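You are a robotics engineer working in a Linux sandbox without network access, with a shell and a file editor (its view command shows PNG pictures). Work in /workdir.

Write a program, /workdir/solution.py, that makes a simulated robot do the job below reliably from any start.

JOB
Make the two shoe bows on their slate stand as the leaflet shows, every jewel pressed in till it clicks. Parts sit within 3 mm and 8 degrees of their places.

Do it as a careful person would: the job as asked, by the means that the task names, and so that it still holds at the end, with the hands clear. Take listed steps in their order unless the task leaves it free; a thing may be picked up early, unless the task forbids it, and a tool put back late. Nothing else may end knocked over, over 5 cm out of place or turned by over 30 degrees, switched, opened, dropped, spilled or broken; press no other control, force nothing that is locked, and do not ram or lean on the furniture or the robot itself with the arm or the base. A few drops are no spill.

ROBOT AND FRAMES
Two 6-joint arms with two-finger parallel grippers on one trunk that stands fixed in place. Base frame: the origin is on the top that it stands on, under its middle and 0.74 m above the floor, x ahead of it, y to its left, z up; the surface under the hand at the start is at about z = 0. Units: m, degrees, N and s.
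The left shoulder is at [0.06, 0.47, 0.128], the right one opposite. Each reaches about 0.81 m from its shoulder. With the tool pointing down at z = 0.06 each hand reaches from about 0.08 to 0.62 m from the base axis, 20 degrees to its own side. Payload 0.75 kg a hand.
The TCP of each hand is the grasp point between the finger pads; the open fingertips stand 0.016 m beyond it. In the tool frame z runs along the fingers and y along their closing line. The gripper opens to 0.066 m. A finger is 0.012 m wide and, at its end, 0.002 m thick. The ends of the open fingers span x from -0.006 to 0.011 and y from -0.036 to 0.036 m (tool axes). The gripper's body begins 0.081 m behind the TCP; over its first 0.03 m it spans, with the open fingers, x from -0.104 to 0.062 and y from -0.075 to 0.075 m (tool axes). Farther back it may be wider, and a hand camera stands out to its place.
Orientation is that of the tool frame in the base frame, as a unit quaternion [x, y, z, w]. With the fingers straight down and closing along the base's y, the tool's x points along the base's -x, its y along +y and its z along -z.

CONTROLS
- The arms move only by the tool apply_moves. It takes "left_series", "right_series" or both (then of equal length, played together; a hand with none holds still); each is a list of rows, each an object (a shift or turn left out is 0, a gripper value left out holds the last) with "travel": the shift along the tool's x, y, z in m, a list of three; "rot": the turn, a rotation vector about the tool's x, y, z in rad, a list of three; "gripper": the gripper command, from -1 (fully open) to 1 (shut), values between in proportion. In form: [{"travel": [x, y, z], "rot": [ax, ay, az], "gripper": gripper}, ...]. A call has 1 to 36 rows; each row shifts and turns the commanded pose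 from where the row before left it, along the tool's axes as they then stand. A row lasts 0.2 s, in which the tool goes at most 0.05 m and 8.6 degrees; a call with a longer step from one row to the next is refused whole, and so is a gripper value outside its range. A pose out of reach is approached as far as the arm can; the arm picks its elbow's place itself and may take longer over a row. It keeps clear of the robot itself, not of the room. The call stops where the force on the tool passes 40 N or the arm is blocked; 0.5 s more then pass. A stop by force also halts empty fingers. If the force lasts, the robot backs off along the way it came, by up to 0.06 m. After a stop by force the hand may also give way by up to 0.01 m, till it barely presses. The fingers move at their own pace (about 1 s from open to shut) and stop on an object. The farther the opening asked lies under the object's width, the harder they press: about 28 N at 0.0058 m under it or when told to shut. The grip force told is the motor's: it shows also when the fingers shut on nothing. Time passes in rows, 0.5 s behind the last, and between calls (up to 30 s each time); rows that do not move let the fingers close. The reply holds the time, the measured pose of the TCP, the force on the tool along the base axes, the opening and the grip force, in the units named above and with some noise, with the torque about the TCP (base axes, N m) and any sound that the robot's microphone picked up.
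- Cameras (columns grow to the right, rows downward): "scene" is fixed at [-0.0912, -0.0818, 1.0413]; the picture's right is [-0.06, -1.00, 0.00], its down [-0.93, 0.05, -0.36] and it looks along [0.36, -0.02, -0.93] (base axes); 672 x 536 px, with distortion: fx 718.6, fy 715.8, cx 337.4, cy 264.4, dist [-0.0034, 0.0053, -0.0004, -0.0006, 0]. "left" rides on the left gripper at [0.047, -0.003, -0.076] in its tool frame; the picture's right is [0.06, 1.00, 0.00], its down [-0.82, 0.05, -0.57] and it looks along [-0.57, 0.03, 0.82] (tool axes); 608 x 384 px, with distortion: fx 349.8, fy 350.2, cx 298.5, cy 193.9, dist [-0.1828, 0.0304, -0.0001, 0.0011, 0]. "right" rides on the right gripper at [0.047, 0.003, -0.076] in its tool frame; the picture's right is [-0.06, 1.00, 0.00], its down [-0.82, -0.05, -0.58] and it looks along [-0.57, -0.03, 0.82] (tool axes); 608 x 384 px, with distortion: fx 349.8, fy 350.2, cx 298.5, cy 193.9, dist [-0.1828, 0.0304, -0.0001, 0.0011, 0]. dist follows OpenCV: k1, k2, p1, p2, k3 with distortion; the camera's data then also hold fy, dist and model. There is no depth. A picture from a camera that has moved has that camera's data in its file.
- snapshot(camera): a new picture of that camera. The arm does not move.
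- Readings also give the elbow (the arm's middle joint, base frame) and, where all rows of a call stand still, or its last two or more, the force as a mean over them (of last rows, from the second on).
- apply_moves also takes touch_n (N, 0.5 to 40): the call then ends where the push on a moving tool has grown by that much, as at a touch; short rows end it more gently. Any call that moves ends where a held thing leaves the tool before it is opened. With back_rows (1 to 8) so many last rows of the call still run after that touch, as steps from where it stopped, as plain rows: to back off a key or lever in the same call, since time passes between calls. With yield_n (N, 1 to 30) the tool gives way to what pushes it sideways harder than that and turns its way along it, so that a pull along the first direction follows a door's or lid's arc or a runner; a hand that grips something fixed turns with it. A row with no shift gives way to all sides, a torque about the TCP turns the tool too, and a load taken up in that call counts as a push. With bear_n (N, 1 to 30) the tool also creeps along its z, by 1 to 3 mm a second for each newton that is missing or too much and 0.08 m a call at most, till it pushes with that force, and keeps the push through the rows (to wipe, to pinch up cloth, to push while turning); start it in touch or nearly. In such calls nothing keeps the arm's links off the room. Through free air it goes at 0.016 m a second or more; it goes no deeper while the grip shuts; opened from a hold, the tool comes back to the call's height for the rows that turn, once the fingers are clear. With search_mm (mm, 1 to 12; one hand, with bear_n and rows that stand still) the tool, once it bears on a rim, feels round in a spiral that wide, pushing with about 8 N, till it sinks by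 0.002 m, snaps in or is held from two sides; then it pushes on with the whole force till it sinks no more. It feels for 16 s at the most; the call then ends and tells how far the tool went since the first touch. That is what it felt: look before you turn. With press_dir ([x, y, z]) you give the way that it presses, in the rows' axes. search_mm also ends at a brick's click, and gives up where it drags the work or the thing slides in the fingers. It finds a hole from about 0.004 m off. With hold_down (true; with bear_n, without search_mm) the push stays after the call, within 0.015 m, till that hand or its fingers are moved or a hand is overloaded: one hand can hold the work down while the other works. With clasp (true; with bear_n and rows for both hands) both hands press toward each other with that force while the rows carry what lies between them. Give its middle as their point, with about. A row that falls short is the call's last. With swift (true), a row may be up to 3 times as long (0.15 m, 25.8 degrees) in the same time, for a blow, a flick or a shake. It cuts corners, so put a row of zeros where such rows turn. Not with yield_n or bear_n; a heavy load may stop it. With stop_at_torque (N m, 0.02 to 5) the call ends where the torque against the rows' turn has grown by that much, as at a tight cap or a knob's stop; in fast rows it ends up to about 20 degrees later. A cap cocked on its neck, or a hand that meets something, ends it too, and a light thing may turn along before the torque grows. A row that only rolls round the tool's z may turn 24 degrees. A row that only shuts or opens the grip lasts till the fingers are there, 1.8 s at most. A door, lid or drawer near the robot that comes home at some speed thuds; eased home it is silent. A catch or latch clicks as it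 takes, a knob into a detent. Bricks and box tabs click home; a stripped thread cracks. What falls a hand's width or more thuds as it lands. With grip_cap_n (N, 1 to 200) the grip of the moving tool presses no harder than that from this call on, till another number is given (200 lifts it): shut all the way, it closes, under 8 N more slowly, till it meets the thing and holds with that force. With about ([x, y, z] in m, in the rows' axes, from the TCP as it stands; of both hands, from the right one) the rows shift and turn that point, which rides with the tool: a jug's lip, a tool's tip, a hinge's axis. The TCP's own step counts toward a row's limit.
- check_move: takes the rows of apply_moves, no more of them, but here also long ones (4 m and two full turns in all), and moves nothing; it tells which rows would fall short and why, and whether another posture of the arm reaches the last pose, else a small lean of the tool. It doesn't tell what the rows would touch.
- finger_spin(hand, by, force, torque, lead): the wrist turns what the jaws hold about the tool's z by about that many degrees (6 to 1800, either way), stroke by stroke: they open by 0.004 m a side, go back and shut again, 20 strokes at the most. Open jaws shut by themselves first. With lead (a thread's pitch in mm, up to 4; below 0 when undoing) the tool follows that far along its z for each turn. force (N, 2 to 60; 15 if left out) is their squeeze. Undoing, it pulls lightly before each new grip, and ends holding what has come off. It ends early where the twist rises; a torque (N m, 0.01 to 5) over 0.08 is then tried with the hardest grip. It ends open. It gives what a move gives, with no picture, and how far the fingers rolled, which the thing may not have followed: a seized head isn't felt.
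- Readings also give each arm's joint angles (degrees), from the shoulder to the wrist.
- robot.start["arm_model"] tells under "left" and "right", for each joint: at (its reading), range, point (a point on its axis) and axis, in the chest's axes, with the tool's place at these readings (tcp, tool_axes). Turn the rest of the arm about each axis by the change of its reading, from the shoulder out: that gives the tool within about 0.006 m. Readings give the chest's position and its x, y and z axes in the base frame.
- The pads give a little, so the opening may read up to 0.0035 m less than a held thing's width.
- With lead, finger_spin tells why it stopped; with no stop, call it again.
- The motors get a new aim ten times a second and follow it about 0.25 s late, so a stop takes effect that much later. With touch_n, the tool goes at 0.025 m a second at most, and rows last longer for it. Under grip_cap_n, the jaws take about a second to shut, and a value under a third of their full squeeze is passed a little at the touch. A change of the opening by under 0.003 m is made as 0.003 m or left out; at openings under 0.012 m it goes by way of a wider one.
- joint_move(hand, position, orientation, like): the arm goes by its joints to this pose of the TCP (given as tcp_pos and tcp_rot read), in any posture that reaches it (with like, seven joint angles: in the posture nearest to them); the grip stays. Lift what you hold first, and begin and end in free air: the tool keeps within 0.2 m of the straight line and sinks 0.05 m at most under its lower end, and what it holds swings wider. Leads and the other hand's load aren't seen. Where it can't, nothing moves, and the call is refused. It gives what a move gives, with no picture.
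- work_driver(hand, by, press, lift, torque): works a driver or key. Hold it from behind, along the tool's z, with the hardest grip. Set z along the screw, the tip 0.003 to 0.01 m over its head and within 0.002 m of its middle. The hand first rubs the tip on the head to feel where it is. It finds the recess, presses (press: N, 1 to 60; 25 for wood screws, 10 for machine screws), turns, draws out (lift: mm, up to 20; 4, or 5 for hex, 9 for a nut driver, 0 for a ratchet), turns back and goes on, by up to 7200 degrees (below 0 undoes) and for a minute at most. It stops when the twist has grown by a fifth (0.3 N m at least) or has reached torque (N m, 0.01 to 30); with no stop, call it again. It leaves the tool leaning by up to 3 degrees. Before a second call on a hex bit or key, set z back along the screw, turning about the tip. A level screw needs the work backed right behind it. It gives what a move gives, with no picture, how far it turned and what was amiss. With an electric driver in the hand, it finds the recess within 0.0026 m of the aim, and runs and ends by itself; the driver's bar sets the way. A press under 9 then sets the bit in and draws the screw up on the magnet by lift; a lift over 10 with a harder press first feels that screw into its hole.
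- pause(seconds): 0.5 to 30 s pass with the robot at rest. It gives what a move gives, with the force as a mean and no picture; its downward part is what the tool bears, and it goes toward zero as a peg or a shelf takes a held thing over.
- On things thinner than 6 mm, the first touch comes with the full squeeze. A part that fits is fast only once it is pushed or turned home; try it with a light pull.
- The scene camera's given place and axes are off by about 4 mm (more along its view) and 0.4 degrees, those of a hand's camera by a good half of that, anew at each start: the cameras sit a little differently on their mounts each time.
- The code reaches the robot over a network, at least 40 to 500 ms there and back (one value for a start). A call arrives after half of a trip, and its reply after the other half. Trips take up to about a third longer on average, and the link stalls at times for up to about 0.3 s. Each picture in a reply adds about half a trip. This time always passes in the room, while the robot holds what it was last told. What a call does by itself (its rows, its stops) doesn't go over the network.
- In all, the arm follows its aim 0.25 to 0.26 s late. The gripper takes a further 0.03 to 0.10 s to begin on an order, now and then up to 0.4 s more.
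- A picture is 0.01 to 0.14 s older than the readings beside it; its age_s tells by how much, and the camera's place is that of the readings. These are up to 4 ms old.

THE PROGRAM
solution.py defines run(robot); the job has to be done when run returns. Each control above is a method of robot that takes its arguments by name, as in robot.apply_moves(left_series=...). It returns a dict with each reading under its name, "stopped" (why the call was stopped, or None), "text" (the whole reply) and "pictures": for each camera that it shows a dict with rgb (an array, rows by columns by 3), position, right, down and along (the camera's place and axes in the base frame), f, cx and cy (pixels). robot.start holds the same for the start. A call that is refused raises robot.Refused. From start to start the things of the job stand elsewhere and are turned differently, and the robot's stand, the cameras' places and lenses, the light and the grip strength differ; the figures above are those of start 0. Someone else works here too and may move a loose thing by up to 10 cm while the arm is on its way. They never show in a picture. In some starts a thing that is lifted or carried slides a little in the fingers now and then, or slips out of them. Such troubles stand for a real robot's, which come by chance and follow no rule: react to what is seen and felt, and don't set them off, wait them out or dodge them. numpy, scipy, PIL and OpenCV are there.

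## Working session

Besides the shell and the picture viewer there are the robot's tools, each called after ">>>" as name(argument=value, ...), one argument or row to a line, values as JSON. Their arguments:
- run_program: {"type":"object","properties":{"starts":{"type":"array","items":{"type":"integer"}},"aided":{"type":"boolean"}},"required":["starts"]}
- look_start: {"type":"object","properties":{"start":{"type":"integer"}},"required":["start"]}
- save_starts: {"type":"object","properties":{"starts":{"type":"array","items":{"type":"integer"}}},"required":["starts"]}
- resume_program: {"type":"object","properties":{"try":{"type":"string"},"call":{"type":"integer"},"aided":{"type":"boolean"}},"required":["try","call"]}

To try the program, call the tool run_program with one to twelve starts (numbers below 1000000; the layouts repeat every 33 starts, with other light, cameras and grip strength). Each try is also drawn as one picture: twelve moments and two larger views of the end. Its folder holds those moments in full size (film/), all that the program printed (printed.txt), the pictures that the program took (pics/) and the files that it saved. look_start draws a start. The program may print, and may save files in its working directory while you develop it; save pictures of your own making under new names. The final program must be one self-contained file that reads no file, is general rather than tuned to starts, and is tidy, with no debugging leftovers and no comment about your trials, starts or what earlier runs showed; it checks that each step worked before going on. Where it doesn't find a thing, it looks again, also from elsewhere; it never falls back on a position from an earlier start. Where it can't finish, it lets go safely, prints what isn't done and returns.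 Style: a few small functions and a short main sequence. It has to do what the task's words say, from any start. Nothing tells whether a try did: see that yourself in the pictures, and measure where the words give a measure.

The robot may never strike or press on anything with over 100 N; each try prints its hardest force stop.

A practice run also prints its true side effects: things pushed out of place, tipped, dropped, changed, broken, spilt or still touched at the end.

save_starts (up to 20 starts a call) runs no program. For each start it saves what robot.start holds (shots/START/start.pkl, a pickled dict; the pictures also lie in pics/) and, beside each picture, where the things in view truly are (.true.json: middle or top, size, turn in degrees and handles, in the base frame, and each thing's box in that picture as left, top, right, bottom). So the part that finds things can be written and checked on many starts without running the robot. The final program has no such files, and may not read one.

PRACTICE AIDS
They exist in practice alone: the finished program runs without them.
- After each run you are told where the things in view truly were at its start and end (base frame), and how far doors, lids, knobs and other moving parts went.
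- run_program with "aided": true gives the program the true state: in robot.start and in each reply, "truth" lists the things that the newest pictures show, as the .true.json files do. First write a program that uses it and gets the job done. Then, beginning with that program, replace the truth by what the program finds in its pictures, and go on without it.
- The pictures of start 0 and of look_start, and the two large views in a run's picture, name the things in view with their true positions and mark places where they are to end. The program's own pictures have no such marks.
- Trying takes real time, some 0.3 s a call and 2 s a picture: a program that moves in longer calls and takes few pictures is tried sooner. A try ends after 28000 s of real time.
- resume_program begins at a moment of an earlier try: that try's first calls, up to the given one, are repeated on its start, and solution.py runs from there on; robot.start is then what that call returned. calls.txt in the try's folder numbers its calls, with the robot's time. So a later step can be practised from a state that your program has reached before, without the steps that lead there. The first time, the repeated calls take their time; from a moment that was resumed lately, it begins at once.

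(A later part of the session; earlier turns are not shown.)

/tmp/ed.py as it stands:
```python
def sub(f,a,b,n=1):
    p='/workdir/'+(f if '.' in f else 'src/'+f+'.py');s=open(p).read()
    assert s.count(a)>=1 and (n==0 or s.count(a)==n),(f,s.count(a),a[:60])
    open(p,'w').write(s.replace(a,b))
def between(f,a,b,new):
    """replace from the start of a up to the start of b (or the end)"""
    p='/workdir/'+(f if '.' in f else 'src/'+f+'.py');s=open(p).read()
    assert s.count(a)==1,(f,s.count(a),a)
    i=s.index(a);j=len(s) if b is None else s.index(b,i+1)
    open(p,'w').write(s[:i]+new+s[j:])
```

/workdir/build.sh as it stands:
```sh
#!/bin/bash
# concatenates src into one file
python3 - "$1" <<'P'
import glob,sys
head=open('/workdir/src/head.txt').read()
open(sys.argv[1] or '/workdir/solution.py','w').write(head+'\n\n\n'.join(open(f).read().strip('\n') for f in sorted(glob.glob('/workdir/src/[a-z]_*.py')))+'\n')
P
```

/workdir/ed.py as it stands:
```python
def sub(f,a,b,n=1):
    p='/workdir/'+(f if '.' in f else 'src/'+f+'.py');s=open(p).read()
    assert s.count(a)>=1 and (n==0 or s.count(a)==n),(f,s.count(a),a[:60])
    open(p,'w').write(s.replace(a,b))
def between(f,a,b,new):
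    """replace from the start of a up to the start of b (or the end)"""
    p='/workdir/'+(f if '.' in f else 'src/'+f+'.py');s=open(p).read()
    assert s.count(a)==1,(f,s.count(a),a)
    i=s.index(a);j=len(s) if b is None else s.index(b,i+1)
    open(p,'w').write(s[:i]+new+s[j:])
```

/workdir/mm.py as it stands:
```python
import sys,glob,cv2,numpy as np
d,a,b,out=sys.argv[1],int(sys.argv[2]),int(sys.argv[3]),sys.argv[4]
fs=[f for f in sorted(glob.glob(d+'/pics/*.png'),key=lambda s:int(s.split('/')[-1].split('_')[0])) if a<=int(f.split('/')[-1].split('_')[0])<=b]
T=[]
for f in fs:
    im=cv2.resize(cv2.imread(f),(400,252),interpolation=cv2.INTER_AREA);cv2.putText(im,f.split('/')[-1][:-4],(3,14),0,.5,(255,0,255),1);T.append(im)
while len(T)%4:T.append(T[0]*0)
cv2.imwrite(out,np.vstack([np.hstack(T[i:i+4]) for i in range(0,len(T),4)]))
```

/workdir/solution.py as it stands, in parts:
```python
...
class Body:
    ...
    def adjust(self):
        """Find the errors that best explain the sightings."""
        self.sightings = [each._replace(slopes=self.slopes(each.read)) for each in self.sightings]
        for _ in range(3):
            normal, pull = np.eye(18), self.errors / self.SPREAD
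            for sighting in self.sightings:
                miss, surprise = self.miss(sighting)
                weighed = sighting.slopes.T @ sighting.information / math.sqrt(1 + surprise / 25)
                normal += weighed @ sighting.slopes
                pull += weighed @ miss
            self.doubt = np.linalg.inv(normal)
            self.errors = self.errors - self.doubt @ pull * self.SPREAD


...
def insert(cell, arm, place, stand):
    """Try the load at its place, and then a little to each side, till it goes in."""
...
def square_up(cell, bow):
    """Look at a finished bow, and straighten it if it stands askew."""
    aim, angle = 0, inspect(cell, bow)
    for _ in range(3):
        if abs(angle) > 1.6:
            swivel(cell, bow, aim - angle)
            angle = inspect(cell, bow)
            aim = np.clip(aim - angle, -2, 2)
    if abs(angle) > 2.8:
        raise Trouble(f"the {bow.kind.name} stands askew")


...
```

View /workdir/v/s203.png

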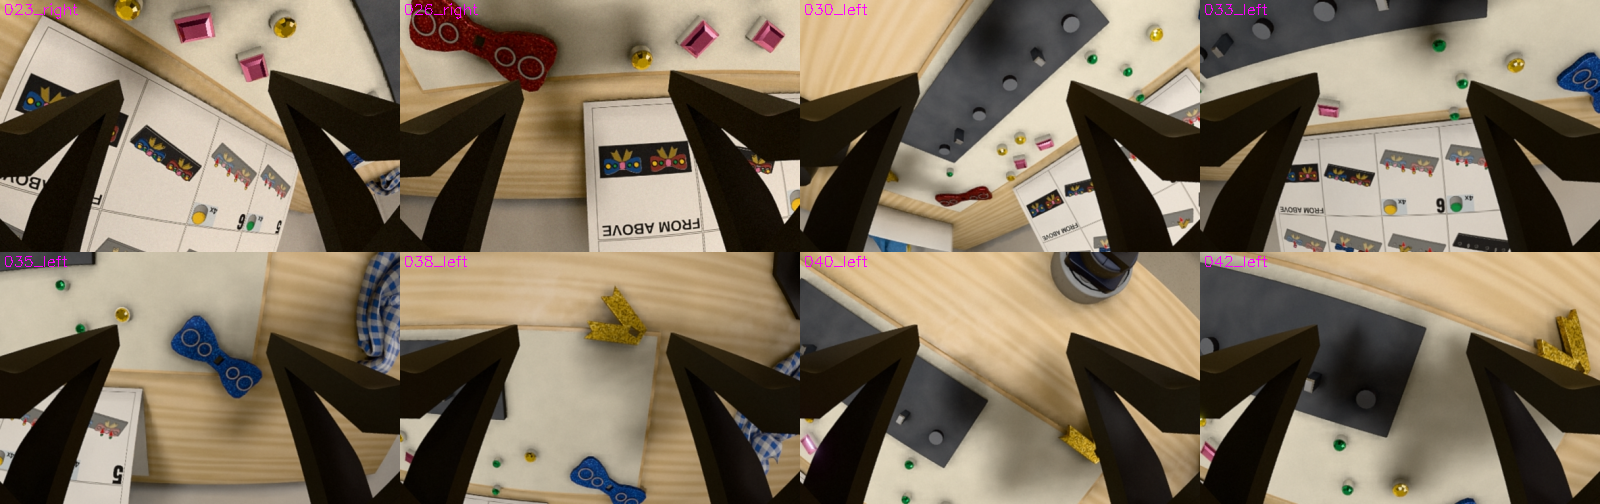

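```bash
cd /workdir && python3 mm.py runs/028_start203 56 138 v/s203.png
```

```text
(no output)
```

View /workdir/v/s203.png

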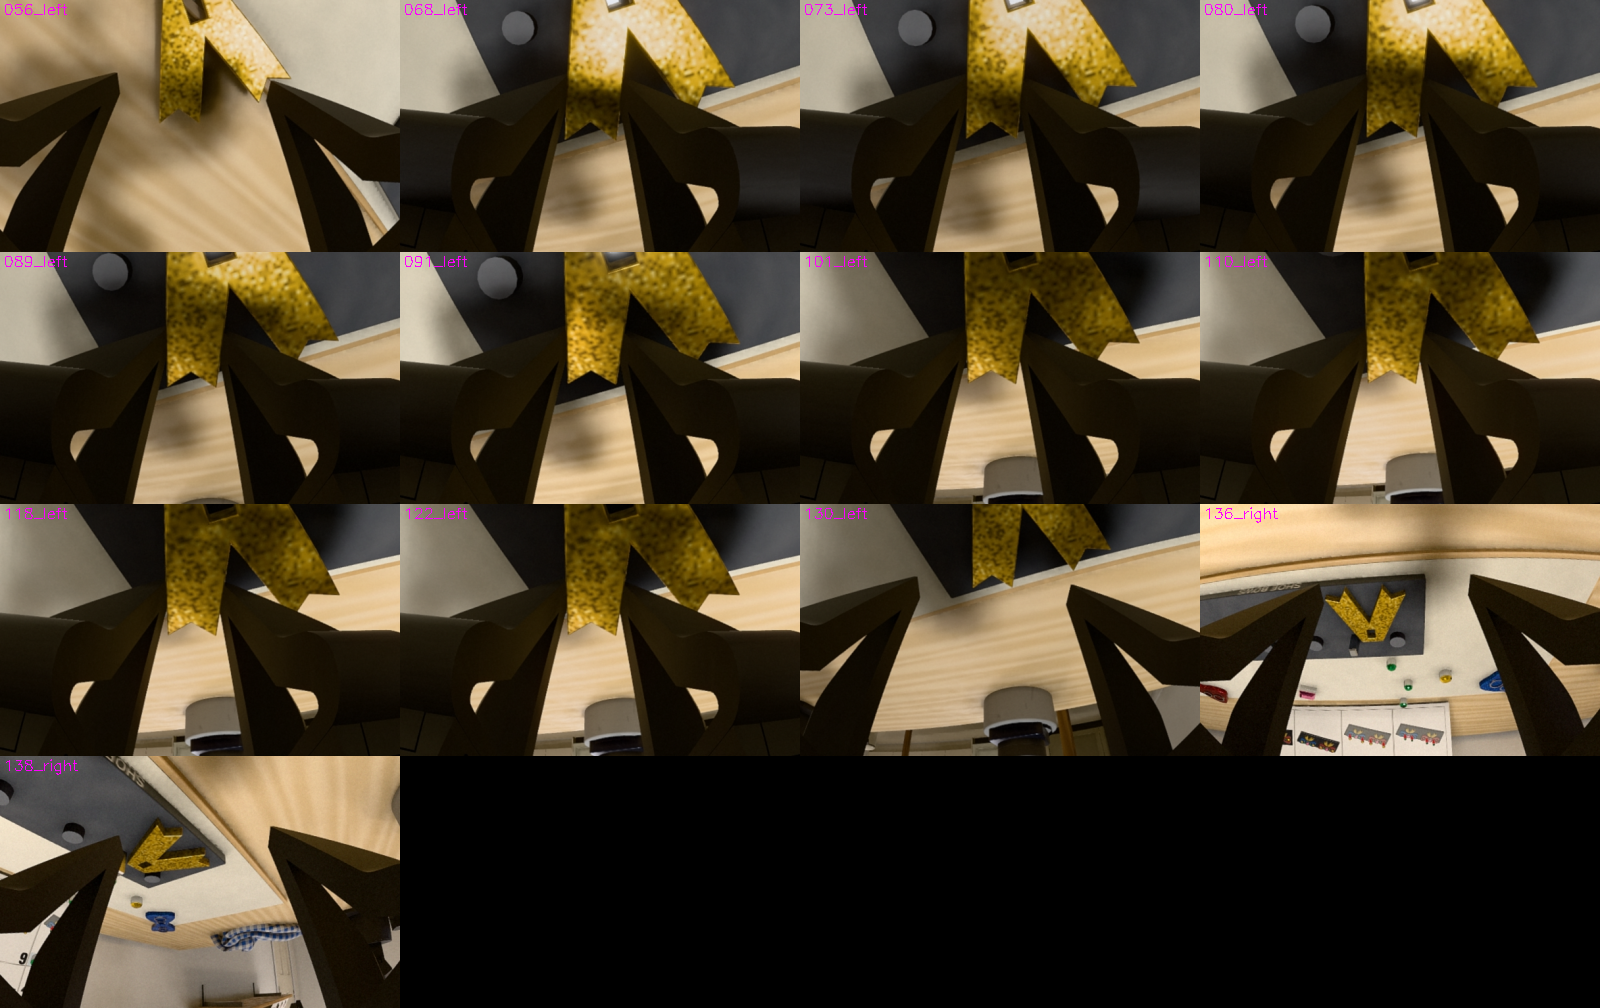

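```bash
cd /workdir && cat > /tmp/e4.py <<'E'
import sys; sys.path.insert(0,'/workdir')
from ed import *
sub('m_job','''    for _ in range(3):
        if abs(angle) > 1.6:''','''    for _ in range(5):
        if abs(angle) > 1.3:''')
sub('m_job','if abs(angle) > 2.8:','if abs(angle) > 2:')
sub('m_job','''    """Look at a finished bow, and straighten it if it stands askew."""''','''    """Straighten a finished bow that stands askew, aiming off by what each try leaves over."""''')
E
python3 /tmp/e4.py && ./build.sh && python3 lint.py solution.py 1 | tail -1 && cp solution.py sol_029.py && tail -45 solution.py
```

```text
2048 lines; 0 over 100
    tips, square = arm.here, bow.pose @ turn(Z, angle)
    tips[:3, 3] = carry(square, place.offset + 8 * MM * Z)
    arm.grip(40 * MM)
    lower(arm, tips, 14 * MM, 0.6 * MM)
    arm.grip(0)
    let_go(arm, 34 * MM)


def square_up(cell, bow):
    """Straighten a finished bow that stands askew, aiming off by what each try leaves over."""
    aim, angle = 0, inspect(cell, bow)
    for _ in range(5):
        if abs(angle) > 1.3:
            swivel(cell, bow, aim - angle)
            angle = inspect(cell, bow)
            aim = np.clip(aim - angle, -2, 2)
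    if abs(angle) > 2:
        raise Trouble(f"the {bow.kind.name} stands askew")


def do_job(cell, steps, attempt):
    """Do all that is still to be done, beginning with a fresh look at the table."""
    free_hand(cell)
    look_round(cell, attempt)
    assemble(cell, steps)
    for place in steps[1]:
        square_up(cell, cell.part_at(place))
        assemble(cell, steps)


def run(robot):
    cell, steps = Cell(robot), leaflet_steps()
    for attempt in range(ATTEMPTS):
        try:
            do_job(cell, steps, attempt)
            print("Both bows stand on the slate, and every jewel has clicked home.")
            break
        except (Trouble, ValueError, cv2.error) as trouble:
            print(f"Trouble: {trouble}.")
    else:
        print(f"Not done: {lacking(cell, chain(*steps)) or 'setting the bows square'}.")
    with suppress(Trouble):
        free_hand(cell)
    with suppress(Trouble):
        cell.rest(cell.active)
```

>>> run_program(
  starts=[212,213,214,215,216,217,218,219,220,221,222,223],
)

```text
start 212: the program ran to its end; ended at 1178 s after 614 calls; force stops 0; side effects: none; picture: runs/029_start212/film.png
truly, at the start (base frame, m): ribbon tail middle [0.279, 0.242, 0.015], turned -136.0 degrees; glitter bow middle [0.324, -0.451, 0.016], turned -178.0 degrees; ribbon tail middle [0.211, -0.328, 0.015], turned 163.0 degrees; glitter bow middle [0.441, 0.191, 0.016], turned 0.0 degrees; knot jewel middle [0.466, -0.14, 0.018], turned -94.0 degrees; knot jewel middle [0.435, -0.199, 0.018], turned 99.0 degrees; round jewel middle [0.373, -0.028, 0.018], turned 7.0 degrees; round jewel middle [0.506, 0.053, 0.008], turned -101.0 degrees; round jewel middle [0.369, -0.136, 0.018], turned 114.0 degrees;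 round jewel middle [0.452, -0.277, 0.018], turned -114.0 degrees; round jewel middle [0.503, 0.111, 0.009], turned 91.0 degrees; round jewel middle [0.375, -0.068, 0.018], turned -179.0 degrees; round jewel middle [0.415, -0.279, 0.018], turned 32.0 degrees; round jewel middle [0.391, -0.192, 0.018], turned -105.0 degrees; slate bow stand middle [0.283, -0.08, 0.028], turned -90.0 degrees; bow project board middle [0.345, -0.08, 0.005], turned -90.0 degrees
truly, at the end (base frame, m): ribbon tail middle [0.277, 0.003, 0.027], turned -89.0 degrees; glitter bow middle [0.302, 0.003, 0.037], turned -89.0 degrees; ribbon tail middle [0.278, -0.163, 0.027], turned -90.0 degrees; glitter bow middle [0.302, -0.162, 0.037], turned -90.0 degrees; knot jewel middle [0.301, 0.003, 0.048], turned -90.0 degrees; knot jewel middle [0.302, -0.163, 0.048], turned 90.0 degrees; round jewel middle [0.302, -0.023, 0.048], turned -53.0 degrees; round jewel middle [0.301, 0.029, 0.048], turned -119.0 degrees; round jewel middle [0.302, -0.136, 0.048], turned 71.0 degrees; round jewel middle [0.302, -0.188, 0.048], turned -144.0 degrees; round jewel middle [0.301, 0.053, 0.048], turned -136.0 degrees; round jewel middle [0.302, -0.047, 0.048], turned 152.0 degrees; round jewel middle [0.302, -0.212, 0.048], turned 32.0 degrees; round jewel middle [0.302, -0.112, 0.048], turned -120.0 degrees; napkin middle [0.34, 0.511, 0.016], its own corners [[0.476, 0.509, 0.001], [0.377, 0.47, 0.002], [0.25, 0.572, 0.001], [0.356, 0.633, 0.001]], 31% lying open; blue t-shirt middle [0.38, -0.695, 0.036], its own corners (two of the hem, then the upper outer ends) [[0.375, -0.616, 0.005], [0.383, -0.688, 0.005], [0.281, -0.744, 0.005], [0.456, -0.64, 0.005]], the middle of its top edge [0.357, -0.779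, 0.009], 20% lying open
Trouble: the fingers did not close squarely on the knot jewel.
Both bows stand on the slate, and every jewel has clicked home.

start 213: the program ran to its end; ended at 1024 s after 595 calls; force stops 0; side effects: none; picture: runs/029_start213/film.png
truly, at the start (base frame, m): ribbon tail middle [0.233, 0.221, 0.015], turned 30.0 degrees; glitter bow middle [0.343, -0.337, 0.016], turned -122.0 degrees; ribbon tail middle [0.208, -0.397, 0.015], turned -65.0 degrees; glitter bow middle [0.462, 0.229, 0.016], turned 8.0 degrees; knot jewel middle [0.407, 0.085, 0.018], turned -107.0 degrees; knot jewel middle [0.471, -0.211, 0.018], turned 13.0 degrees; round jewel middle [0.399, -0.136, 0.018], turned -179.0 degrees; round jewel middle [0.465, -0.044, 0.018], turned 62.0 degrees; round jewel middle [0.384, -0.23, 0.018], turned 22.0 degrees; round jewel middle [0.418, -0.206, 0.018], turned 71.0 degrees; round jewel middle [0.463, 0.052, 0.018], turned -139.0 degrees; round jewel middle [0.382, 0.012, 0.018], turned -161.0 degrees; round jewel middle [0.471, -0.095, 0.018], turned 125.0 degrees; round jewel middle [0.51, -0.304, 0.008], turned 60.0 degrees; slate bow stand middle [0.283, -0.08, 0.028], turned -90.0 degrees; bow project board middle [0.345, -0.08, 0.005], turned -90.0 degrees
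truly, at the end (base frame, m): ribbon tail middle [0.278, 0.003, 0.027], turned -90.0 degrees; glitter bow middle [0.302, 0.003, 0.037], turned -90.0 degrees; ribbon tail middle [0.279, -0.162, 0.027], turned -90.0 degrees; glitter bow middle [0.302, -0.162, 0.037], turned -89.0 degrees; knot jewel middle [0.301, 0.003, 0.048], turned -90.0 degrees; knot jewel middle [0.301, -0.163, 0.048], turned 90.0 degrees; round jewel middle [0.302, -0.023, 0.048], turned 136.0 degrees; round jewel middle [0.302, 0.029, 0.048], turned 106.0 degrees; round jewel middle [0.302, -0.188, 0.048], turned -22.0 degrees; round jewel middle [0.302, -0.136, 0.048], turned 29.0 degrees; round jewel middle [0.302, 0.053, 0.048], turned -159.0 degrees; round jewel middle [0.302, -0.047, 0.048], turned -162.0 degrees; round jewel middle [0.301, -0.112, 0.048], turned 98.0 degrees; round jewel middle [0.303, -0.212, 0.048], turned -127.0 degrees; napkin middle [0.34, 0.511, 0.016], its own corners [[0.476, 0.509, 0.001], [0.377, 0.47, 0.002], [0.25, 0.572, 0.001], [0.356, 0.633, 0.001]], 31% lying open; slate bow stand middle [0.283, -0.08, 0.028], turned -90.0 degrees
Trouble: the right arm stopped in row 9 (right hand): the held thing left the tool; the commanded pose is now the measured one.
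Both bows stand on the slate, and every jewel has clicked home.

start 214: the program ran to its end; ended at 970 s after 539 calls; force stops 0; side effects: none; picture: runs/029_start214/film.png
truly, at the start (base frame, m): ribbon tail middle [0.224, 0.29, 0.015], turned 81.0 degrees; glitter bow middle [0.463, -0.361, 0.016], turned -141.0 degrees; ribbon tail middle [0.219, -0.346, 0.015], turned -118.0 degrees; glitter bow middle [0.482, 0.306, 0.016], turned -89.0 degrees; knot jewel middle [0.461, 0.007, 0.018], turned -92.0 degrees; knot jewel middle [0.413, -0.143, 0.018], turned -11.0 degrees; round jewel middle [0.395, 0.126, 0.018], turned 77.0 degrees; round jewel middle [0.418, -0.08, 0.018], turned -10.0 degrees; round jewel middle [0.382, -0.076, 0.018], turned -161.0 degrees; round jewel middle [0.505, -0.226, 0.008], turned 36.0 degrees; round jewel middle [0.464, 0.084, 0.018], turned -172.0 degrees; round jewel middle [0.39, -0.001, 0.018], turned 90.0 degrees; round jewel middle [0.479, -0.181, 0.018], turned 14.0 degrees; round jewel middle [0.373, -0.176, 0.018], turned 93.0 degrees; slate bow stand middle [0.283, -0.03, 0.028], turned -90.0 degrees; bow project board middle [0.345, -0.03, 0.005], turned -90.0 degrees
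truly, at the end (base frame, m): ribbon tail middle [0.278, 0.053, 0.027], turned -90.0 degrees; glitter bow middle [0.302, 0.053, 0.037], turned -90.0 degrees; ribbon tail middle [0.279, -0.112, 0.027], turned -90.0 degrees; glitter bow middle [0.302, -0.113, 0.037], turned -90.0 degrees; knot jewel middle [0.301, 0.053, 0.048], turned 90.0 degrees; knot jewel middle [0.301, -0.113, 0.048], turned 90.0 degrees; round jewel middle [0.301, 0.079, 0.048], turned -12.0 degrees; round jewel middle [0.302, -0.087, 0.048], turned -55.0 degrees; round jewel middle [0.302, 0.027, 0.048], turned -131.0 degrees; round jewel middle [0.302, -0.139, 0.048], turned 106.0 degrees; round jewel middle [0.301, 0.103, 0.048], turned -83.0 degrees; round jewel middle [0.302, 0.003, 0.048], turned 89.0 degrees; round jewel middle [0.302, -0.163, 0.048], turned 14.0 degrees; round jewel middle [0.302, -0.063, 0.048], turned 78.0 degrees; napkin middle [0.341, 0.561, 0.016], its own corners [[0.477, 0.559, 0.001], [0.377, 0.519, 0.002], [0.251, 0.622, 0.001], [0.357, 0.683, 0.001]], 31% lying open; blue t-shirt middle [0.379, -0.645, 0.036], its own corners (two of the hem, then the upper outer ends) [[0.375, -0.566, 0.005], [0.383, -0.638, 0.005], [0.281, -0.694, 0.005], [0.456, -0.59, 0.005]], the middle of its top edge [0.356, -0.729, 0.009], 20% lying open
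Both bows stand on the slate, and every jewel has clicked home.

start 215: the program ran to its end; ended at 833 s after 486 calls; force stops 0; side effects: none; picture: runs/029_start215/film.png
truly, at the start (base frame, m): ribbon tail middle [0.258, 0.253, 0.015], turned -160.0 degrees; glitter bow middle [0.429, -0.337, 0.016], turned 164.0 degrees; ribbon tail middle [0.188, -0.325, 0.012], turned -59.0 degrees; glitter bow middle [0.393, 0.248, 0.016], turned 58.0 degrees; knot jewel middle [0.41, 0.074, 0.018], turned -180.0 degrees; knot jewel middle [0.442, -0.179, 0.018], turned 128.0 degrees; round jewel middle [0.366, -0.008, 0.018], turned 140.0 degrees; round jewel middle [0.438, 0.134, 0.018], turned -163.0 degrees; round jewel middle [0.39, -0.109, 0.018], turned 90.0 degrees; round jewel middle [0.478, 0.032, 0.018], turned 56.0 degrees; round jewel middle [0.42, 0.016, 0.018], turned -4.0 degrees; round jewel middle [0.39, -0.051, 0.018], turned 90.0 degrees; round jewel middle [0.463, 0.101, 0.018], turned -84.0 degrees; round jewel middle [0.395, -0.237, 0.018], turned -134.0 degrees; slate bow stand middle [0.283, -0.08, 0.028], turned -90.0 degrees; bow project board middle [0.345, -0.08, 0.005], turned -90.0 degrees
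truly, at the end (base frame, m): ribbon tail middle [0.278, 0.002, 0.027], turned -89.0 degrees; glitter bow middle [0.302, 0.002, 0.037], turned -91.0 degrees; ribbon tail middle [0.279, -0.164, 0.027], turned -89.0 degrees; glitter bow middle [0.302, -0.163, 0.037], turned -91.0 degrees; knot jewel middle [0.302, 0.003, 0.048], turned 90.0 degrees; knot jewel middle [0.302, -0.163, 0.048], turned 90.0 degrees; round jewel middle [0.302, -0.137, 0.048], turned 81.0 degrees; round jewel middle [0.302, 0.028, 0.048], turned 121.0 degrees; round jewel middle [0.302, -0.189, 0.048], turned 31.0 degrees; round jewel middle [0.301, -0.024, 0.048], turned 10.0 degrees; round jewel middle [0.301, -0.048, 0.048], turned -19.0 degrees; round jewel middle [0.303, -0.113, 0.048], turned 62.0 degrees; round jewel middle [0.303, 0.052, 0.048], turned -143.0 degrees; round jewel middle [0.302, -0.213, 0.048], turned -143.0 degrees; napkin middle [0.341, 0.511, 0.016], its own corners [[0.477, 0.509, 0.001], [0.377, 0.469, 0.002], [0.251, 0.572, 0.001], [0.357, 0.633, 0.001]], 31% lying open; blue t-shirt middle [0.379, -0.695, 0.036], its own corners (two of the hem, then the upper outer ends) [[0.375, -0.616, 0.005], [0.383, -0.688, 0.005], [0.281, -0.744, 0.005], [0.456, -0.64, 0.005]], the middle of its top edge [0.356, -0.779, 0.009], 20% lying open
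Both bows stand on the slate, and every jewel has clicked home.

start 216: the program ran to its end; ended at 1066 s after 578 calls; force stops 0; side effects: none; picture: runs/029_start216/film.png
truly, at the start (base frame, m): ribbon tail middle [0.239, 0.251, 0.015], turned 175.0 degrees; glitter bow middle [0.419, -0.378, 0.016], turned 4.0 degrees; ribbon tail middle [0.234, -0.424, 0.015], turned 44.0 degrees; glitter bow middle [0.434, 0.286, 0.016], turned 147.0 degrees; knot jewel middle [0.475, 0.1, 0.018], turned -94.0 degrees; knot jewel middle [0.42, -0.23, 0.018], turned -90.0 degrees; round jewel middle [0.379, -0.179, 0.018], turned 90.0 degrees; round jewel middle [0.42, 0.118, 0.018], turned 105.0 degrees; round jewel middle [0.395, -0.129, 0.018], turned 83.0 degrees; round jewel middle [0.46, -0.201, 0.018], turned -131.0 degrees; round jewel middle [0.437, -0.092, 0.018], turned 165.0 degrees; round jewel middle [0.384, -0.012, 0.018], turned -128.0 degrees; round jewel middle [0.481, -0.128, 0.018], turned -6.0 degrees; round jewel middle [0.511, -0.313, 0.008], turned 36.0 degrees; slate bow stand middle [0.283, -0.08, 0.028], turned -90.0 degrees; bow project board middle [0.345, -0.08, 0.005], turned -90.0 degrees
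truly, at the end (base frame, m): ribbon tail middle [0.278, 0.002, 0.027], turned -89.0 degrees; glitter bow middle [0.302, 0.004, 0.037], turned 91.0 degrees; ribbon tail middle [0.278, -0.163, 0.027], turned -90.0 degrees; glitter bow middle [0.301, -0.163, 0.037], turned -89.0 degrees; knot jewel middle [0.302, 0.003, 0.048], turned -90.0 degrees; knot jewel middle [0.302, -0.163, 0.048], turned -90.0 degrees; round jewel middle [0.301, -0.137, 0.048], turned 45.0 degrees; round jewel middle [0.302, 0.03, 0.048], turned 150.0 degrees; round jewel middle [0.302, -0.022, 0.048], turned 38.0 degrees; round jewel middle [0.302, -0.189, 0.048], turned -175.0 degrees; round jewel middle [0.303, -0.046, 0.048], turned 152.0 degrees; round jewel middle [0.301, 0.054, 0.048], turned -113.0 degrees; round jewel middle [0.3, -0.113, 0.048], turned -19.0 degrees; round jewel middle [0.302, -0.213, 0.048], turned -134.0 degrees; napkin middle [0.341, 0.511, 0.016], its own corners [[0.477, 0.509, 0.001], [0.377, 0.469, 0.002], [0.251, 0.572, 0.001], [0.357, 0.633, 0.001]], 31% lying open; slate bow stand middle [0.284, -0.08, 0.028], turned -90.0 degrees
Trouble: the tail is no longer where it was seen.
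Both bows stand on the slate, and every jewel has clicked home.

start 217: the program ran to its end; ended at 1279 s after 603 calls; force stops 0; side effects: none; picture: runs/029_start217/film.png
truly, at the start (base frame, m): ribbon tail middle [0.197, 0.198, 0.012], turned 156.0 degrees; glitter bow middle [0.344, -0.408, 0.016], turned 109.0 degrees; ribbon tail middle [0.222, -0.335, 0.015], turned 48.0 degrees; glitter bow middle [0.466, 0.194, 0.016], turned 94.0 degrees; knot jewel middle [0.42, 0.07, 0.018], turned -90.0 degrees; knot jewel middle [0.468, -0.035, 0.018], turned -180.0 degrees; round jewel middle [0.399, 0.109, 0.018], turned 14.0 degrees; round jewel middle [0.484, 0.063, 0.018], turned 113.0 degrees; round jewel middle [0.4, -0.094, 0.018], turned 59.0 degrees; round jewel middle [0.47, -0.149, 0.018], turned -179.0 degrees; round jewel middle [0.429, 0.003, 0.018], turned -85.0 degrees; round jewel middle [0.384, 0.012, 0.018], turned -82.0 degrees; round jewel middle [0.467, -0.218, 0.018], turned -54.0 degrees; round jewel middle [0.517, -0.314, 0.008], turned 1.0 degrees; slate bow stand middle [0.283, -0.08, 0.028], turned -90.0 degrees; bow project board middle [0.345, -0.08, 0.005], turned -90.0 degrees
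truly, at the end (base frame, m): ribbon tail middle [0.278, 0.002, 0.027], turned -90.0 degrees; glitter bow middle [0.302, 0.002, 0.037], turned 90.0 degrees; ribbon tail middle [0.279, -0.163, 0.027], turned -89.0 degrees; glitter bow middle [0.302, -0.164, 0.037], turned 89.0 degrees; knot jewel middle [0.301, 0.003, 0.048], turned -90.0 degrees; knot jewel middle [0.302, -0.163, 0.048], turned 90.0 degrees; round jewel middle [0.302, 0.028, 0.048], turned -52.0 degrees; round jewel middle [0.302, -0.024, 0.048], turned 81.0 degrees; round jewel middle [0.302, -0.138, 0.048], turned 13.0 degrees; round jewel middle [0.302, -0.19, 0.048], turned 137.0 degrees; round jewel middle [0.302, -0.048, 0.048], turned -88.0 degrees; round jewel middle [0.302, 0.052, 0.048], turned 6.0 degrees; round jewel middle [0.303, -0.114, 0.048], turned -53.0 degrees; round jewel middle [0.302, -0.214, 0.048], turned -9.0 degrees; blue t-shirt middle [0.38, -0.695, 0.036], its own corners (two of the hem, then the upper outer ends) [[0.375, -0.616, 0.005], [0.383, -0.688, 0.005], [0.281, -0.744, 0.005], [0.456, -0.64, 0.005]], the middle of its top edge [0.357, -0.779, 0.009], 20% lying open; laundry tub middle [0.37, -0.692, 0.045], turned 0.0 degrees
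Trouble: the left arm fell short.
Both bows stand on the slate, and every jewel has clicked home.

start 218: the program ran to its end; ended at 991 s after 531 calls; force stops 0; side effects: none; picture: runs/029_start218/film.png
truly, at the start (base frame, m): ribbon tail middle [0.187, 0.271, 0.011], turned 130.0 degrees; glitter bow middle [0.372, -0.275, 0.016], turned -43.0 degrees; ribbon tail middle [0.189, -0.266, 0.012], turned -75.0 degrees; glitter bow middle [0.345, 0.377, 0.016], turned -161.0 degrees; knot jewel middle [0.405, 0.141, 0.018], turned -87.0 degrees; knot jewel middle [0.461, -0.118, 0.018], turned -47.0 degrees; round jewel middle [0.368, -0.112, 0.018], turned -127.0 degrees; round jewel middle [0.413, -0.155, 0.018], turned 51.0 degrees; round jewel middle [0.395, 0.096, 0.018], turned -147.0 degrees; round jewel middle [0.428, -0.031, 0.018], turned -151.0 degrees; round jewel middle [0.462, 0.195, 0.018], turned -31.0 degrees; round jewel middle [0.39, 0.049, 0.018], turned 90.0 degrees; round jewel middle [0.505, 0.072, 0.009], turned 5.0 degrees; round jewel middle [0.5, -0.216, 0.008], turned -116.0 degrees; slate bow stand middle [0.283, 0.02, 0.028], turned -90.0 degrees; bow project board middle [0.345, 0.02, 0.005], turned -90.0 degrees
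truly, at the end (base frame, m): ribbon tail middle [0.278, 0.104, 0.027], turned -90.0 degrees; glitter bow middle [0.302, 0.103, 0.037], turned 90.0 degrees; ribbon tail middle [0.278, -0.062, 0.027], turned -92.0 degrees; glitter bow middle [0.302, -0.063, 0.037], turned 89.0 degrees; knot jewel middle [0.301, 0.103, 0.048], turned -90.0 degrees; knot jewel middle [0.301, -0.063, 0.048], turned -90.0 degrees; round jewel middle [0.302, -0.037, 0.048], turned -66.0 degrees; round jewel middle [0.301, -0.089, 0.048], turned 65.0 degrees; round jewel middle [0.302, 0.129, 0.048], turned 138.0 degrees; round jewel middle [0.302, 0.077, 0.048], turned -123.0 degrees; round jewel middle [0.302, 0.153, 0.048], turned -91.0 degrees; round jewel middle [0.302, -0.013, 0.048], turned 43.0 degrees; round jewel middle [0.302, 0.053, 0.048], turned -45.0 degrees; round jewel middle [0.301, -0.113, 0.048], turned 123.0 degrees; blue t-shirt middle [0.379, -0.595, 0.036], its own corners (two of the hem, then the upper outer ends) [[0.375, -0.516, 0.005], [0.383, -0.588, 0.005], [0.281, -0.644, 0.005], [0.456, -0.54, 0.005]], the middle of its top edge [0.356, -0.679, 0.009], 20% lying open; laundry tub middle [0.37, -0.592, 0.045], turned 0.0 degrees
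Both bows stand on the slate, and every jewel has clicked home.

start 219: the program ran to its end; ended at 940 s after 528 calls; force stops 0; side effects: none; picture: runs/029_start219/film.png
truly, at the start (base frame, m): ribbon tail middle [0.195, 0.166, 0.012], turned 134.0 degrees; glitter bow middle [0.493, -0.393, 0.015], turned 117.0 degrees; ribbon tail middle [0.263, -0.379, 0.015], turned -130.0 degrees; glitter bow middle [0.44, 0.285, 0.016], turned -154.0 degrees; knot jewel middle [0.442, -0.014, 0.018], turned -56.0 degrees; knot jewel middle [0.407, 0.054, 0.018], turned 27.0 degrees; round jewel middle [0.386, -0.179, 0.018], turned 39.0 degrees; round jewel middle [0.473, 0.135, 0.018], turned 179.0 degrees; round jewel middle [0.388, 0.016, 0.018], turned -108.0 degrees; round jewel middle [0.418, -0.149, 0.018], turned -100.0 degrees; round jewel middle [0.483, 0.045, 0.018], turned -68.0 degrees; round jewel middle [0.368, -0.09, 0.018], turned 6.0 degrees; round jewel middle [0.476, -0.223, 0.018], turned 19.0 degrees; round jewel middle [0.348, -0.317, 0.018], turned -111.0 degrees; slate bow stand middle [0.283, -0.08, 0.028], turned -90.0 degrees; bow project board middle [0.345, -0.08, 0.005], turned -90.0 degrees
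truly, at the end (base frame, m): ribbon tail middle [0.278, 0.002, 0.027], turned -90.0 degrees; glitter bow middle [0.302, 0.002, 0.037], turned -90.0 degrees; ribbon tail middle [0.278, -0.163, 0.027], turned -89.0 degrees; glitter bow middle [0.302, -0.163, 0.037], turned -90.0 degrees; knot jewel middle [0.301, -0.163, 0.048], turned -90.0 degrees; knot jewel middle [0.301, 0.003, 0.048], turned -90.0 degrees; round jewel middle [0.302, -0.189, 0.048], turned -6.0 degrees; round jewel middle [0.302, 0.028, 0.048], turned 29.0 degrees; round jewel middle [0.302, -0.024, 0.048], turned -140.0 degrees; round jewel middle [0.302, -0.137, 0.048], turned -142.0 degrees; round jewel middle [0.302, -0.048, 0.048], turned -70.0 degrees; round jewel middle [0.302, -0.113, 0.048], turned -25.0 degrees; round jewel middle [0.302, -0.213, 0.048], turned 18.0 degrees; round jewel middle [0.302, 0.052, 0.048], turned -91.0 degrees; napkin middle [0.34, 0.511, 0.016], its own corners [[0.476, 0.509, 0.001], [0.377, 0.47, 0.002], [0.25, 0.572, 0.001], [0.356, 0.633, 0.001]], 31% lying open; slate bow stand middle [0.283, -0.08, 0.028], turned -90.0 degrees
Trouble: not to be seen: yellow jewel.
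Both bows stand on the slate, and every jewel has clicked home.

start 220: the program ran to its end; ended at 1162 s after 634 calls; force stops 0; side effects: none; picture: runs/029_start220/film.png
truly, at the start (base frame, m): ribbon tail middle [0.244, 0.192, 0.015], turned -155.0 degrees; glitter bow middle [0.41, -0.432, 0.016], turned 61.0 degrees; ribbon tail middle [0.234, -0.317, 0.015], turned -129.0 degrees; glitter bow middle [0.383, 0.258, 0.016], turned 1.0 degrees; knot jewel middle [0.477, 0.063, 0.018], turned 101.0 degrees; knot jewel middle [0.482, 0.114, 0.018], turned -134.0 degrees; round jewel middle [0.394, 0.079, 0.018], turned -158.0 degrees; round jewel middle [0.468, -0.231, 0.018], turned -58.0 degrees; round jewel middle [0.363, -0.268, 0.018], turned 6.0 degrees; round jewel middle [0.478, -0.197, 0.018], turned -49.0 degrees; round jewel middle [0.479, -0.104, 0.018], turned 89.0 degrees; round jewel middle [0.39, -0.051, 0.018], turned 90.0 degrees; round jewel middle [0.506, -0.051, 0.01], turned 161.0 degrees; round jewel middle [0.378, -0.131, 0.018], turned 81.0 degrees; slate bow stand middle [0.283, -0.08, 0.028], turned -90.0 degrees; bow project board middle [0.345, -0.08, 0.005], turned -90.0 degrees
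truly, at the end (base frame, m): ribbon tail middle [0.278, 0.003, 0.027], turned -89.0 degrees; glitter bow middle [0.301, 0.002, 0.037], turned 90.0 degrees; ribbon tail middle [0.279, -0.164, 0.027], turned -89.0 degrees; glitter bow middle [0.302, -0.163, 0.037], turned -90.0 degrees; knot jewel middle [0.302, -0.163, 0.048], turned 90.0 degrees; knot jewel middle [0.301, 0.003, 0.048], turned -90.0 degrees; round jewel middle [0.301, 0.028, 0.048], turned -119.0 degrees; round jewel middle [0.302, -0.137, 0.048], turned 31.0 degrees; round jewel middle [0.302, -0.189, 0.048], turned 97.0 degrees; round jewel middle [0.301, -0.024, 0.048], turned -34.0 degrees; round jewel middle [0.302, -0.113, 0.048], turned 17.0 degrees; round jewel middle [0.301, -0.048, 0.048], turned 135.0 degrees; round jewel middle [0.301, 0.052, 0.048], turned 139.0 degrees; round jewel middle [0.302, -0.213, 0.048], turned 119.0 degrees; blue t-shirt middle [0.379, -0.695, 0.036], its own corners (two of the hem, then the upper outer ends) [[0.375, -0.616, 0.005], [0.383, -0.688, 0.005], [0.281, -0.744, 0.005], [0.456, -0.64, 0.005]], the middle of its top edge [0.356, -0.779, 0.009], 20% lying open; laundry tub middle [0.37, -0.692, 0.045], turned 0.0 degrees
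Trouble: the blue bow is no longer where it was seen.
Both bows stand on the slate, and every jewel has clicked home.

start 221: the program ran to its end; ended at 856 s after 477 calls; force stops 0; side effects: none; picture: runs/029_start221/film.png
truly, at the start (base frame, m): ribbon tail middle [0.2, 0.35, 0.014], turned -104.0 degrees; glitter bow middle [0.39, -0.314, 0.016], turned 114.0 degrees; ribbon tail middle [0.213, -0.283, 0.015], turned 34.0 degrees; glitter bow middle [0.471, 0.295, 0.016], turned 179.0 degrees; knot jewel middle [0.421, 0.125, 0.018], turned 15.0 degrees; knot jewel middle [0.433, 0.054, 0.018], turned 135.0 degrees; round jewel middle [0.378, -0.115, 0.018], turned -99.0 degrees; round jewel middle [0.401, -0.047, 0.018], turned 3.0 degrees; round jewel middle [0.353, 0.207, 0.018], turned -126.0 degrees; round jewel middle [0.477, -0.09, 0.018], turned -134.0 degrees; round jewel middle [0.444, 0.203, 0.018], turned 85.0 degrees; round jewel middle [0.39, -0.159, 0.018], turned 110.0 degrees; round jewel middle [0.442, -0.177, 0.018], turned 1.0 degrees; round jewel middle [0.505, -0.217, 0.009], turned 85.0 degrees; slate bow stand middle [0.283, 0.02, 0.028], turned -90.0 degrees; bow project board middle [0.345, 0.02, 0.005], turned -90.0 degrees
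truly, at the end (base frame, m): ribbon tail middle [0.278, 0.103, 0.027], turned -89.0 degrees; glitter bow middle [0.302, 0.103, 0.037], turned 91.0 degrees; ribbon tail middle [0.279, -0.062, 0.027], turned -90.0 degrees; glitter bow middle [0.302, -0.062, 0.037], turned 89.0 degrees; knot jewel middle [0.301, 0.103, 0.048], turned -90.0 degrees; knot jewel middle [0.301, -0.063, 0.048], turned 90.0 degrees; round jewel middle [0.301, -0.088, 0.048], turned -25.0 degrees; round jewel middle [0.302, 0.077, 0.048], turned 51.0 degrees; round jewel middle [0.301, 0.129, 0.048], turned -81.0 degrees; round jewel middle [0.302, -0.036, 0.048], turned -44.0 degrees; round jewel middle [0.301, 0.153, 0.048], turned 97.0 degrees; round jewel middle [0.303, 0.053, 0.048], turned 138.0 degrees; round jewel middle [0.303, -0.012, 0.048], turned 63.0 degrees; round jewel middle [0.301, -0.112, 0.048], turned 13.0 degrees; blue t-shirt middle [0.38, -0.595, 0.036], its own corners (two of the hem, then the upper outer ends) [[0.375, -0.516, 0.005], [0.383, -0.588, 0.005], [0.281, -0.644, 0.005], [0.456, -0.54, 0.005]], the middle of its top edge [0.357, -0.679, 0.009], 20% lying open; laundry tub middle [0.37, -0.592, 0.045], turned 0.0 degrees
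Both bows stand on the slate, and every jewel has clicked home.

start 222: the program ran to its end; ended at 1071 s after 505 calls; force stops 0; side effects: none; picture: runs/029_start222/film.png
truly, at the start (base frame, m): ribbon tail middle [0.271, 0.204, 0.015], turned 142.0 degrees; glitter bow middle [0.422, -0.44, 0.016], turned -62.0 degrees; ribbon tail middle [0.284, -0.431, 0.015], turned -144.0 degrees; glitter bow middle [0.423, 0.191, 0.016], turned 153.0 degrees; knot jewel middle [0.42, 0.07, 0.018], turned -90.0 degrees; knot jewel middle [0.484, -0.164, 0.018], turned -175.0 degrees; round jewel middle [0.389, -0.245, 0.018], turned -172.0 degrees; round jewel middle [0.459, -0.244, 0.018], turned 40.0 degrees; round jewel middle [0.374, -0.212, 0.018], turned 8.0 degrees; round jewel middle [0.452, -0.205, 0.018], turned 118.0 degrees; round jewel middle [0.449, 0.107, 0.018], turned 105.0 degrees; round jewel middle [0.387, 0.006, 0.018], turned -129.0 degrees; round jewel middle [0.471, -0.086, 0.018], turned -148.0 degrees; round jewel middle [0.4, -0.107, 0.018], turned -88.0 degrees; slate bow stand middle [0.283, -0.08, 0.028], turned -90.0 degrees; bow project board middle [0.345, -0.08, 0.005], turned -90.0 degrees
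truly, at the end (base frame, m): ribbon tail middle [0.278, 0.003, 0.027], turned -89.0 degrees; glitter bow middle [0.301, 0.003, 0.037], turned -89.0 degrees; ribbon tail middle [0.279, -0.163, 0.027], turned -90.0 degrees; glitter bow middle [0.302, -0.162, 0.037], turned 89.0 degrees; knot jewel middle [0.302, 0.003, 0.048], turned -90.0 degrees; knot jewel middle [0.302, -0.163, 0.048], turned 90.0 degrees; round jewel middle [0.302, -0.188, 0.048], turned -146.0 degrees; round jewel middle [0.303, -0.136, 0.048], turned 74.0 degrees; round jewel middle [0.301, -0.023, 0.048], turned 102.0 degrees; round jewel middle [0.301, 0.029, 0.048], turned 174.0 degrees; round jewel middle [0.3, 0.053, 0.048], turned 121.0 degrees; round jewel middle [0.302, -0.047, 0.048], turned -129.0 degrees; round jewel middle [0.303, -0.112, 0.048], turned -147.0 degrees; round jewel middle [0.302, -0.212, 0.048], turned 62.0 degrees; slate bow stand middle [0.284, -0.08, 0.028], turned -90.0 degrees; blue t-shirt middle [0.38, -0.695, 0.036], its own corners (two of the hem, then the upper outer ends) [[0.375, -0.616, 0.005], [0.383, -0.688, 0.005], [0.281, -0.744, 0.005], [0.456, -0.64, 0.005]], the middle of its top edge [0.357, -0.779, 0.009], 20% lying open
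Both bows stand on the slate, and every jewel has clicked home.

start 223: the program ran to its end; ended at 1003 s after 582 calls; force stops 0; side effects: none; picture: runs/029_start223/film.png
truly, at the start (base frame, m): ribbon tail middle [0.276, 0.195, 0.015], turned -90.0 degrees; glitter bow middle [0.464, -0.419, 0.016], turned 40.0 degrees; glitter bow middle [0.425, 0.215, 0.016], turned 16.0 degrees; knot jewel middle [0.444, 0.078, 0.018], turned -90.0 degrees; knot jewel middle [0.419, -0.209, 0.018], turned 55.0 degrees; round jewel middle [0.379, -0.071, 0.018], turned 120.0 degrees; round jewel middle [0.428, 0.003, 0.018], turned -133.0 degrees; round jewel middle [0.376, -0.204, 0.018], turned 22.0 degrees; round jewel middle [0.418, -0.05, 0.018], turned -165.0 degrees; round jewel middle [0.484, 0.077, 0.018], turned -139.0 degrees; round jewel middle [0.375, -0.032, 0.018], turned -160.0 degrees; round jewel middle [0.475, -0.236, 0.018], turned -165.0 degrees; round jewel middle [0.394, 0.092, 0.018], turned -91.0 degrees; slate bow stand middle [0.283, -0.08, 0.028], turned -90.0 degrees; bow project board middle [0.345, -0.08, 0.005], turned -90.0 degrees; bow leaflet middle [0.61, -0.08, 0.133], turned -90.0 degrees
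truly, at the end (base frame, m): ribbon tail middle [0.276, 0.003, 0.027], turned -90.0 degrees; glitter bow middle [0.3, 0.003, 0.037], turned 90.0 degrees; ribbon tail middle [0.278, -0.163, 0.027], turned -89.0 degrees; glitter bow middle [0.301, -0.163, 0.037], turned -89.0 degrees; knot jewel middle [0.3, 0.003, 0.048], turned -90.0 degrees; knot jewel middle [0.301, -0.163, 0.048], turned 90.0 degrees; round jewel middle [0.3, -0.137, 0.048], turned 61.0 degrees; round jewel middle [0.3, 0.029, 0.048], turned -167.0 degrees; round jewel middle [0.301, -0.189, 0.048], turned -23.0 degrees; round jewel middle [0.3, -0.023, 0.048], turned 135.0 degrees; round jewel middle [0.3, -0.047, 0.048], turned -138.0 degrees; round jewel middle [0.3, -0.113, 0.048], turned -152.0 degrees; round jewel middle [0.301, -0.213, 0.048], turned -166.0 degrees; round jewel middle [0.299, 0.053, 0.048], turned -105.0 degrees; slate bow stand middle [0.282, -0.08, 0.028], turned -90.0 degrees; bow project board middle [0.345, -0.08, 0.005], turned -90.0 degrees
Trouble: the yellow jewel is no longer where it was seen.
Both bows stand on the slate, and every jewel has clicked home.
```

```bash
cd /workdir; grep -n joint_move runs/029_start217/calls.txt; n=$(grep joint_move runs/029_start217/calls.txt | head -1 | cut -d' ' -f1); sed -n "$((n-8)),$((n+6))p" runs/029_start217/calls.txt; python3 mm.py runs/029_start217 $((n-28)) $((n+8)) v/s217.png; ls runs/029_start219/pics/*.png | xargs -n1 basename | cut -d_ -f1 | sort -n | tr '\n' ' '
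```

```text
131:131 302.0 s joint_move
123 281.7 s apply_moves
124 283.5 s apply_moves
125 289.4 s apply_moves
126 292.8 s apply_moves
127 294.3 s apply_moves
128 296.1 s apply_moves
129 297.9 s apply_moves
130 300.9 s apply_moves
131 302.0 s joint_move
132 306.9 s apply_moves
133 310.2 s apply_moves
134 310.7 s snapshot
135 313.5 s apply_moves
136 314.0 s snapshot
137 316.7 s apply_moves
000 000 000 003 006 008 011 013 015 018 021 023 026 030 033 035 038 040 042 045 048 050 053 057 060 062 065 074 079 083 085 091 095 103 105 107 110 116 118 135 145 148 150 155 157 169 173 176 178 184 186 194 199 203 219 226 232 234 249 256 261 264 276 287 293 296 311 319 323 325 337 345 347 351 355 359 370 379 384 386 399 407 413 416 431 439 444 446 463 465 467 469 471 473 475 477 479 482 484 486 488 490 492 494 497 499 501 503 505 507 509 512 514 516 518 520 522 525 534 539 545 547 559 562 565 575 
```

View /workdir/v/s217.png

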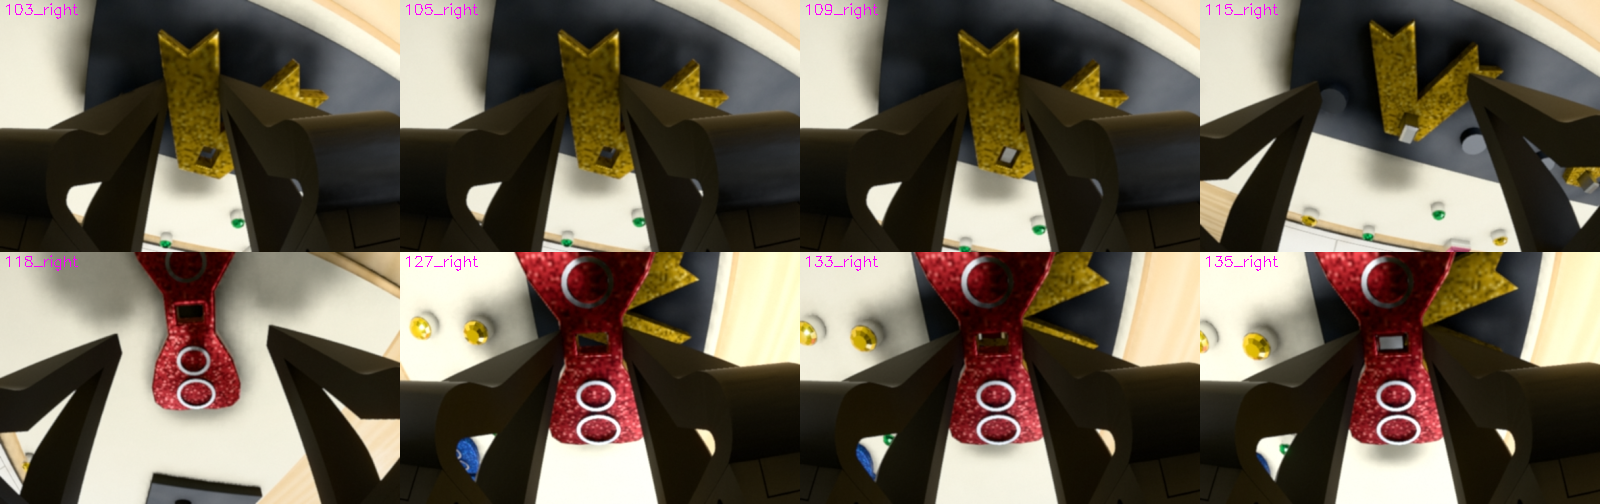

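```bash
cd /workdir && cat > mc.py <<'E'
import sys,glob,cv2,numpy as np
d,a,b,out=sys.argv[1],int(sys.argv[2]),int(sys.argv[3]),sys.argv[4]
calls=[int(l.split()[0]) for l in open(d+'/calls.txt') if 'snapshot' in l]
fs=[f for f in sorted(glob.glob(d+'/pics/*.png'),key=lambda s:int(s.split('/')[-1].split('_')[0])) if not f.split('/')[-1].startswith('000')]
print(len(calls),len(fs))
T=[]
for c,f in zip(calls,fs):
    if a<=c<=b:
        im=cv2.resize(cv2.imread(f),(400,252),interpolation=cv2.INTER_AREA);cv2.putText(im,'%d %s'%(c,f.split('/')[-1][:-4]),(3,14),0,.5,(255,0,255),1);T.append(im)
while len(T)%4:T.append(T[0]*0)
cv2.imwrite(out,np.vstack([np.hstack(T[i:i+4]) for i in range(0,len(T),4)]))
E
python3 mc.py runs/029_start217 112 140 v/s217.png; sed -n 116,131p runs/029_start217/calls.txt
```

```text
131 131
116 262.9 s snapshot
117 268.0 s apply_moves
118 273.1 s apply_moves
119 273.5 s snapshot
120 275.1 s apply_moves
121 278.5 s apply_moves
122 280.2 s apply_moves
123 281.7 s apply_moves
124 283.5 s apply_moves
125 289.4 s apply_moves
126 292.8 s apply_moves
127 294.3 s apply_moves
128 296.1 s apply_moves
129 297.9 s apply_moves
130 300.9 s apply_moves
131 302.0 s joint_move
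```

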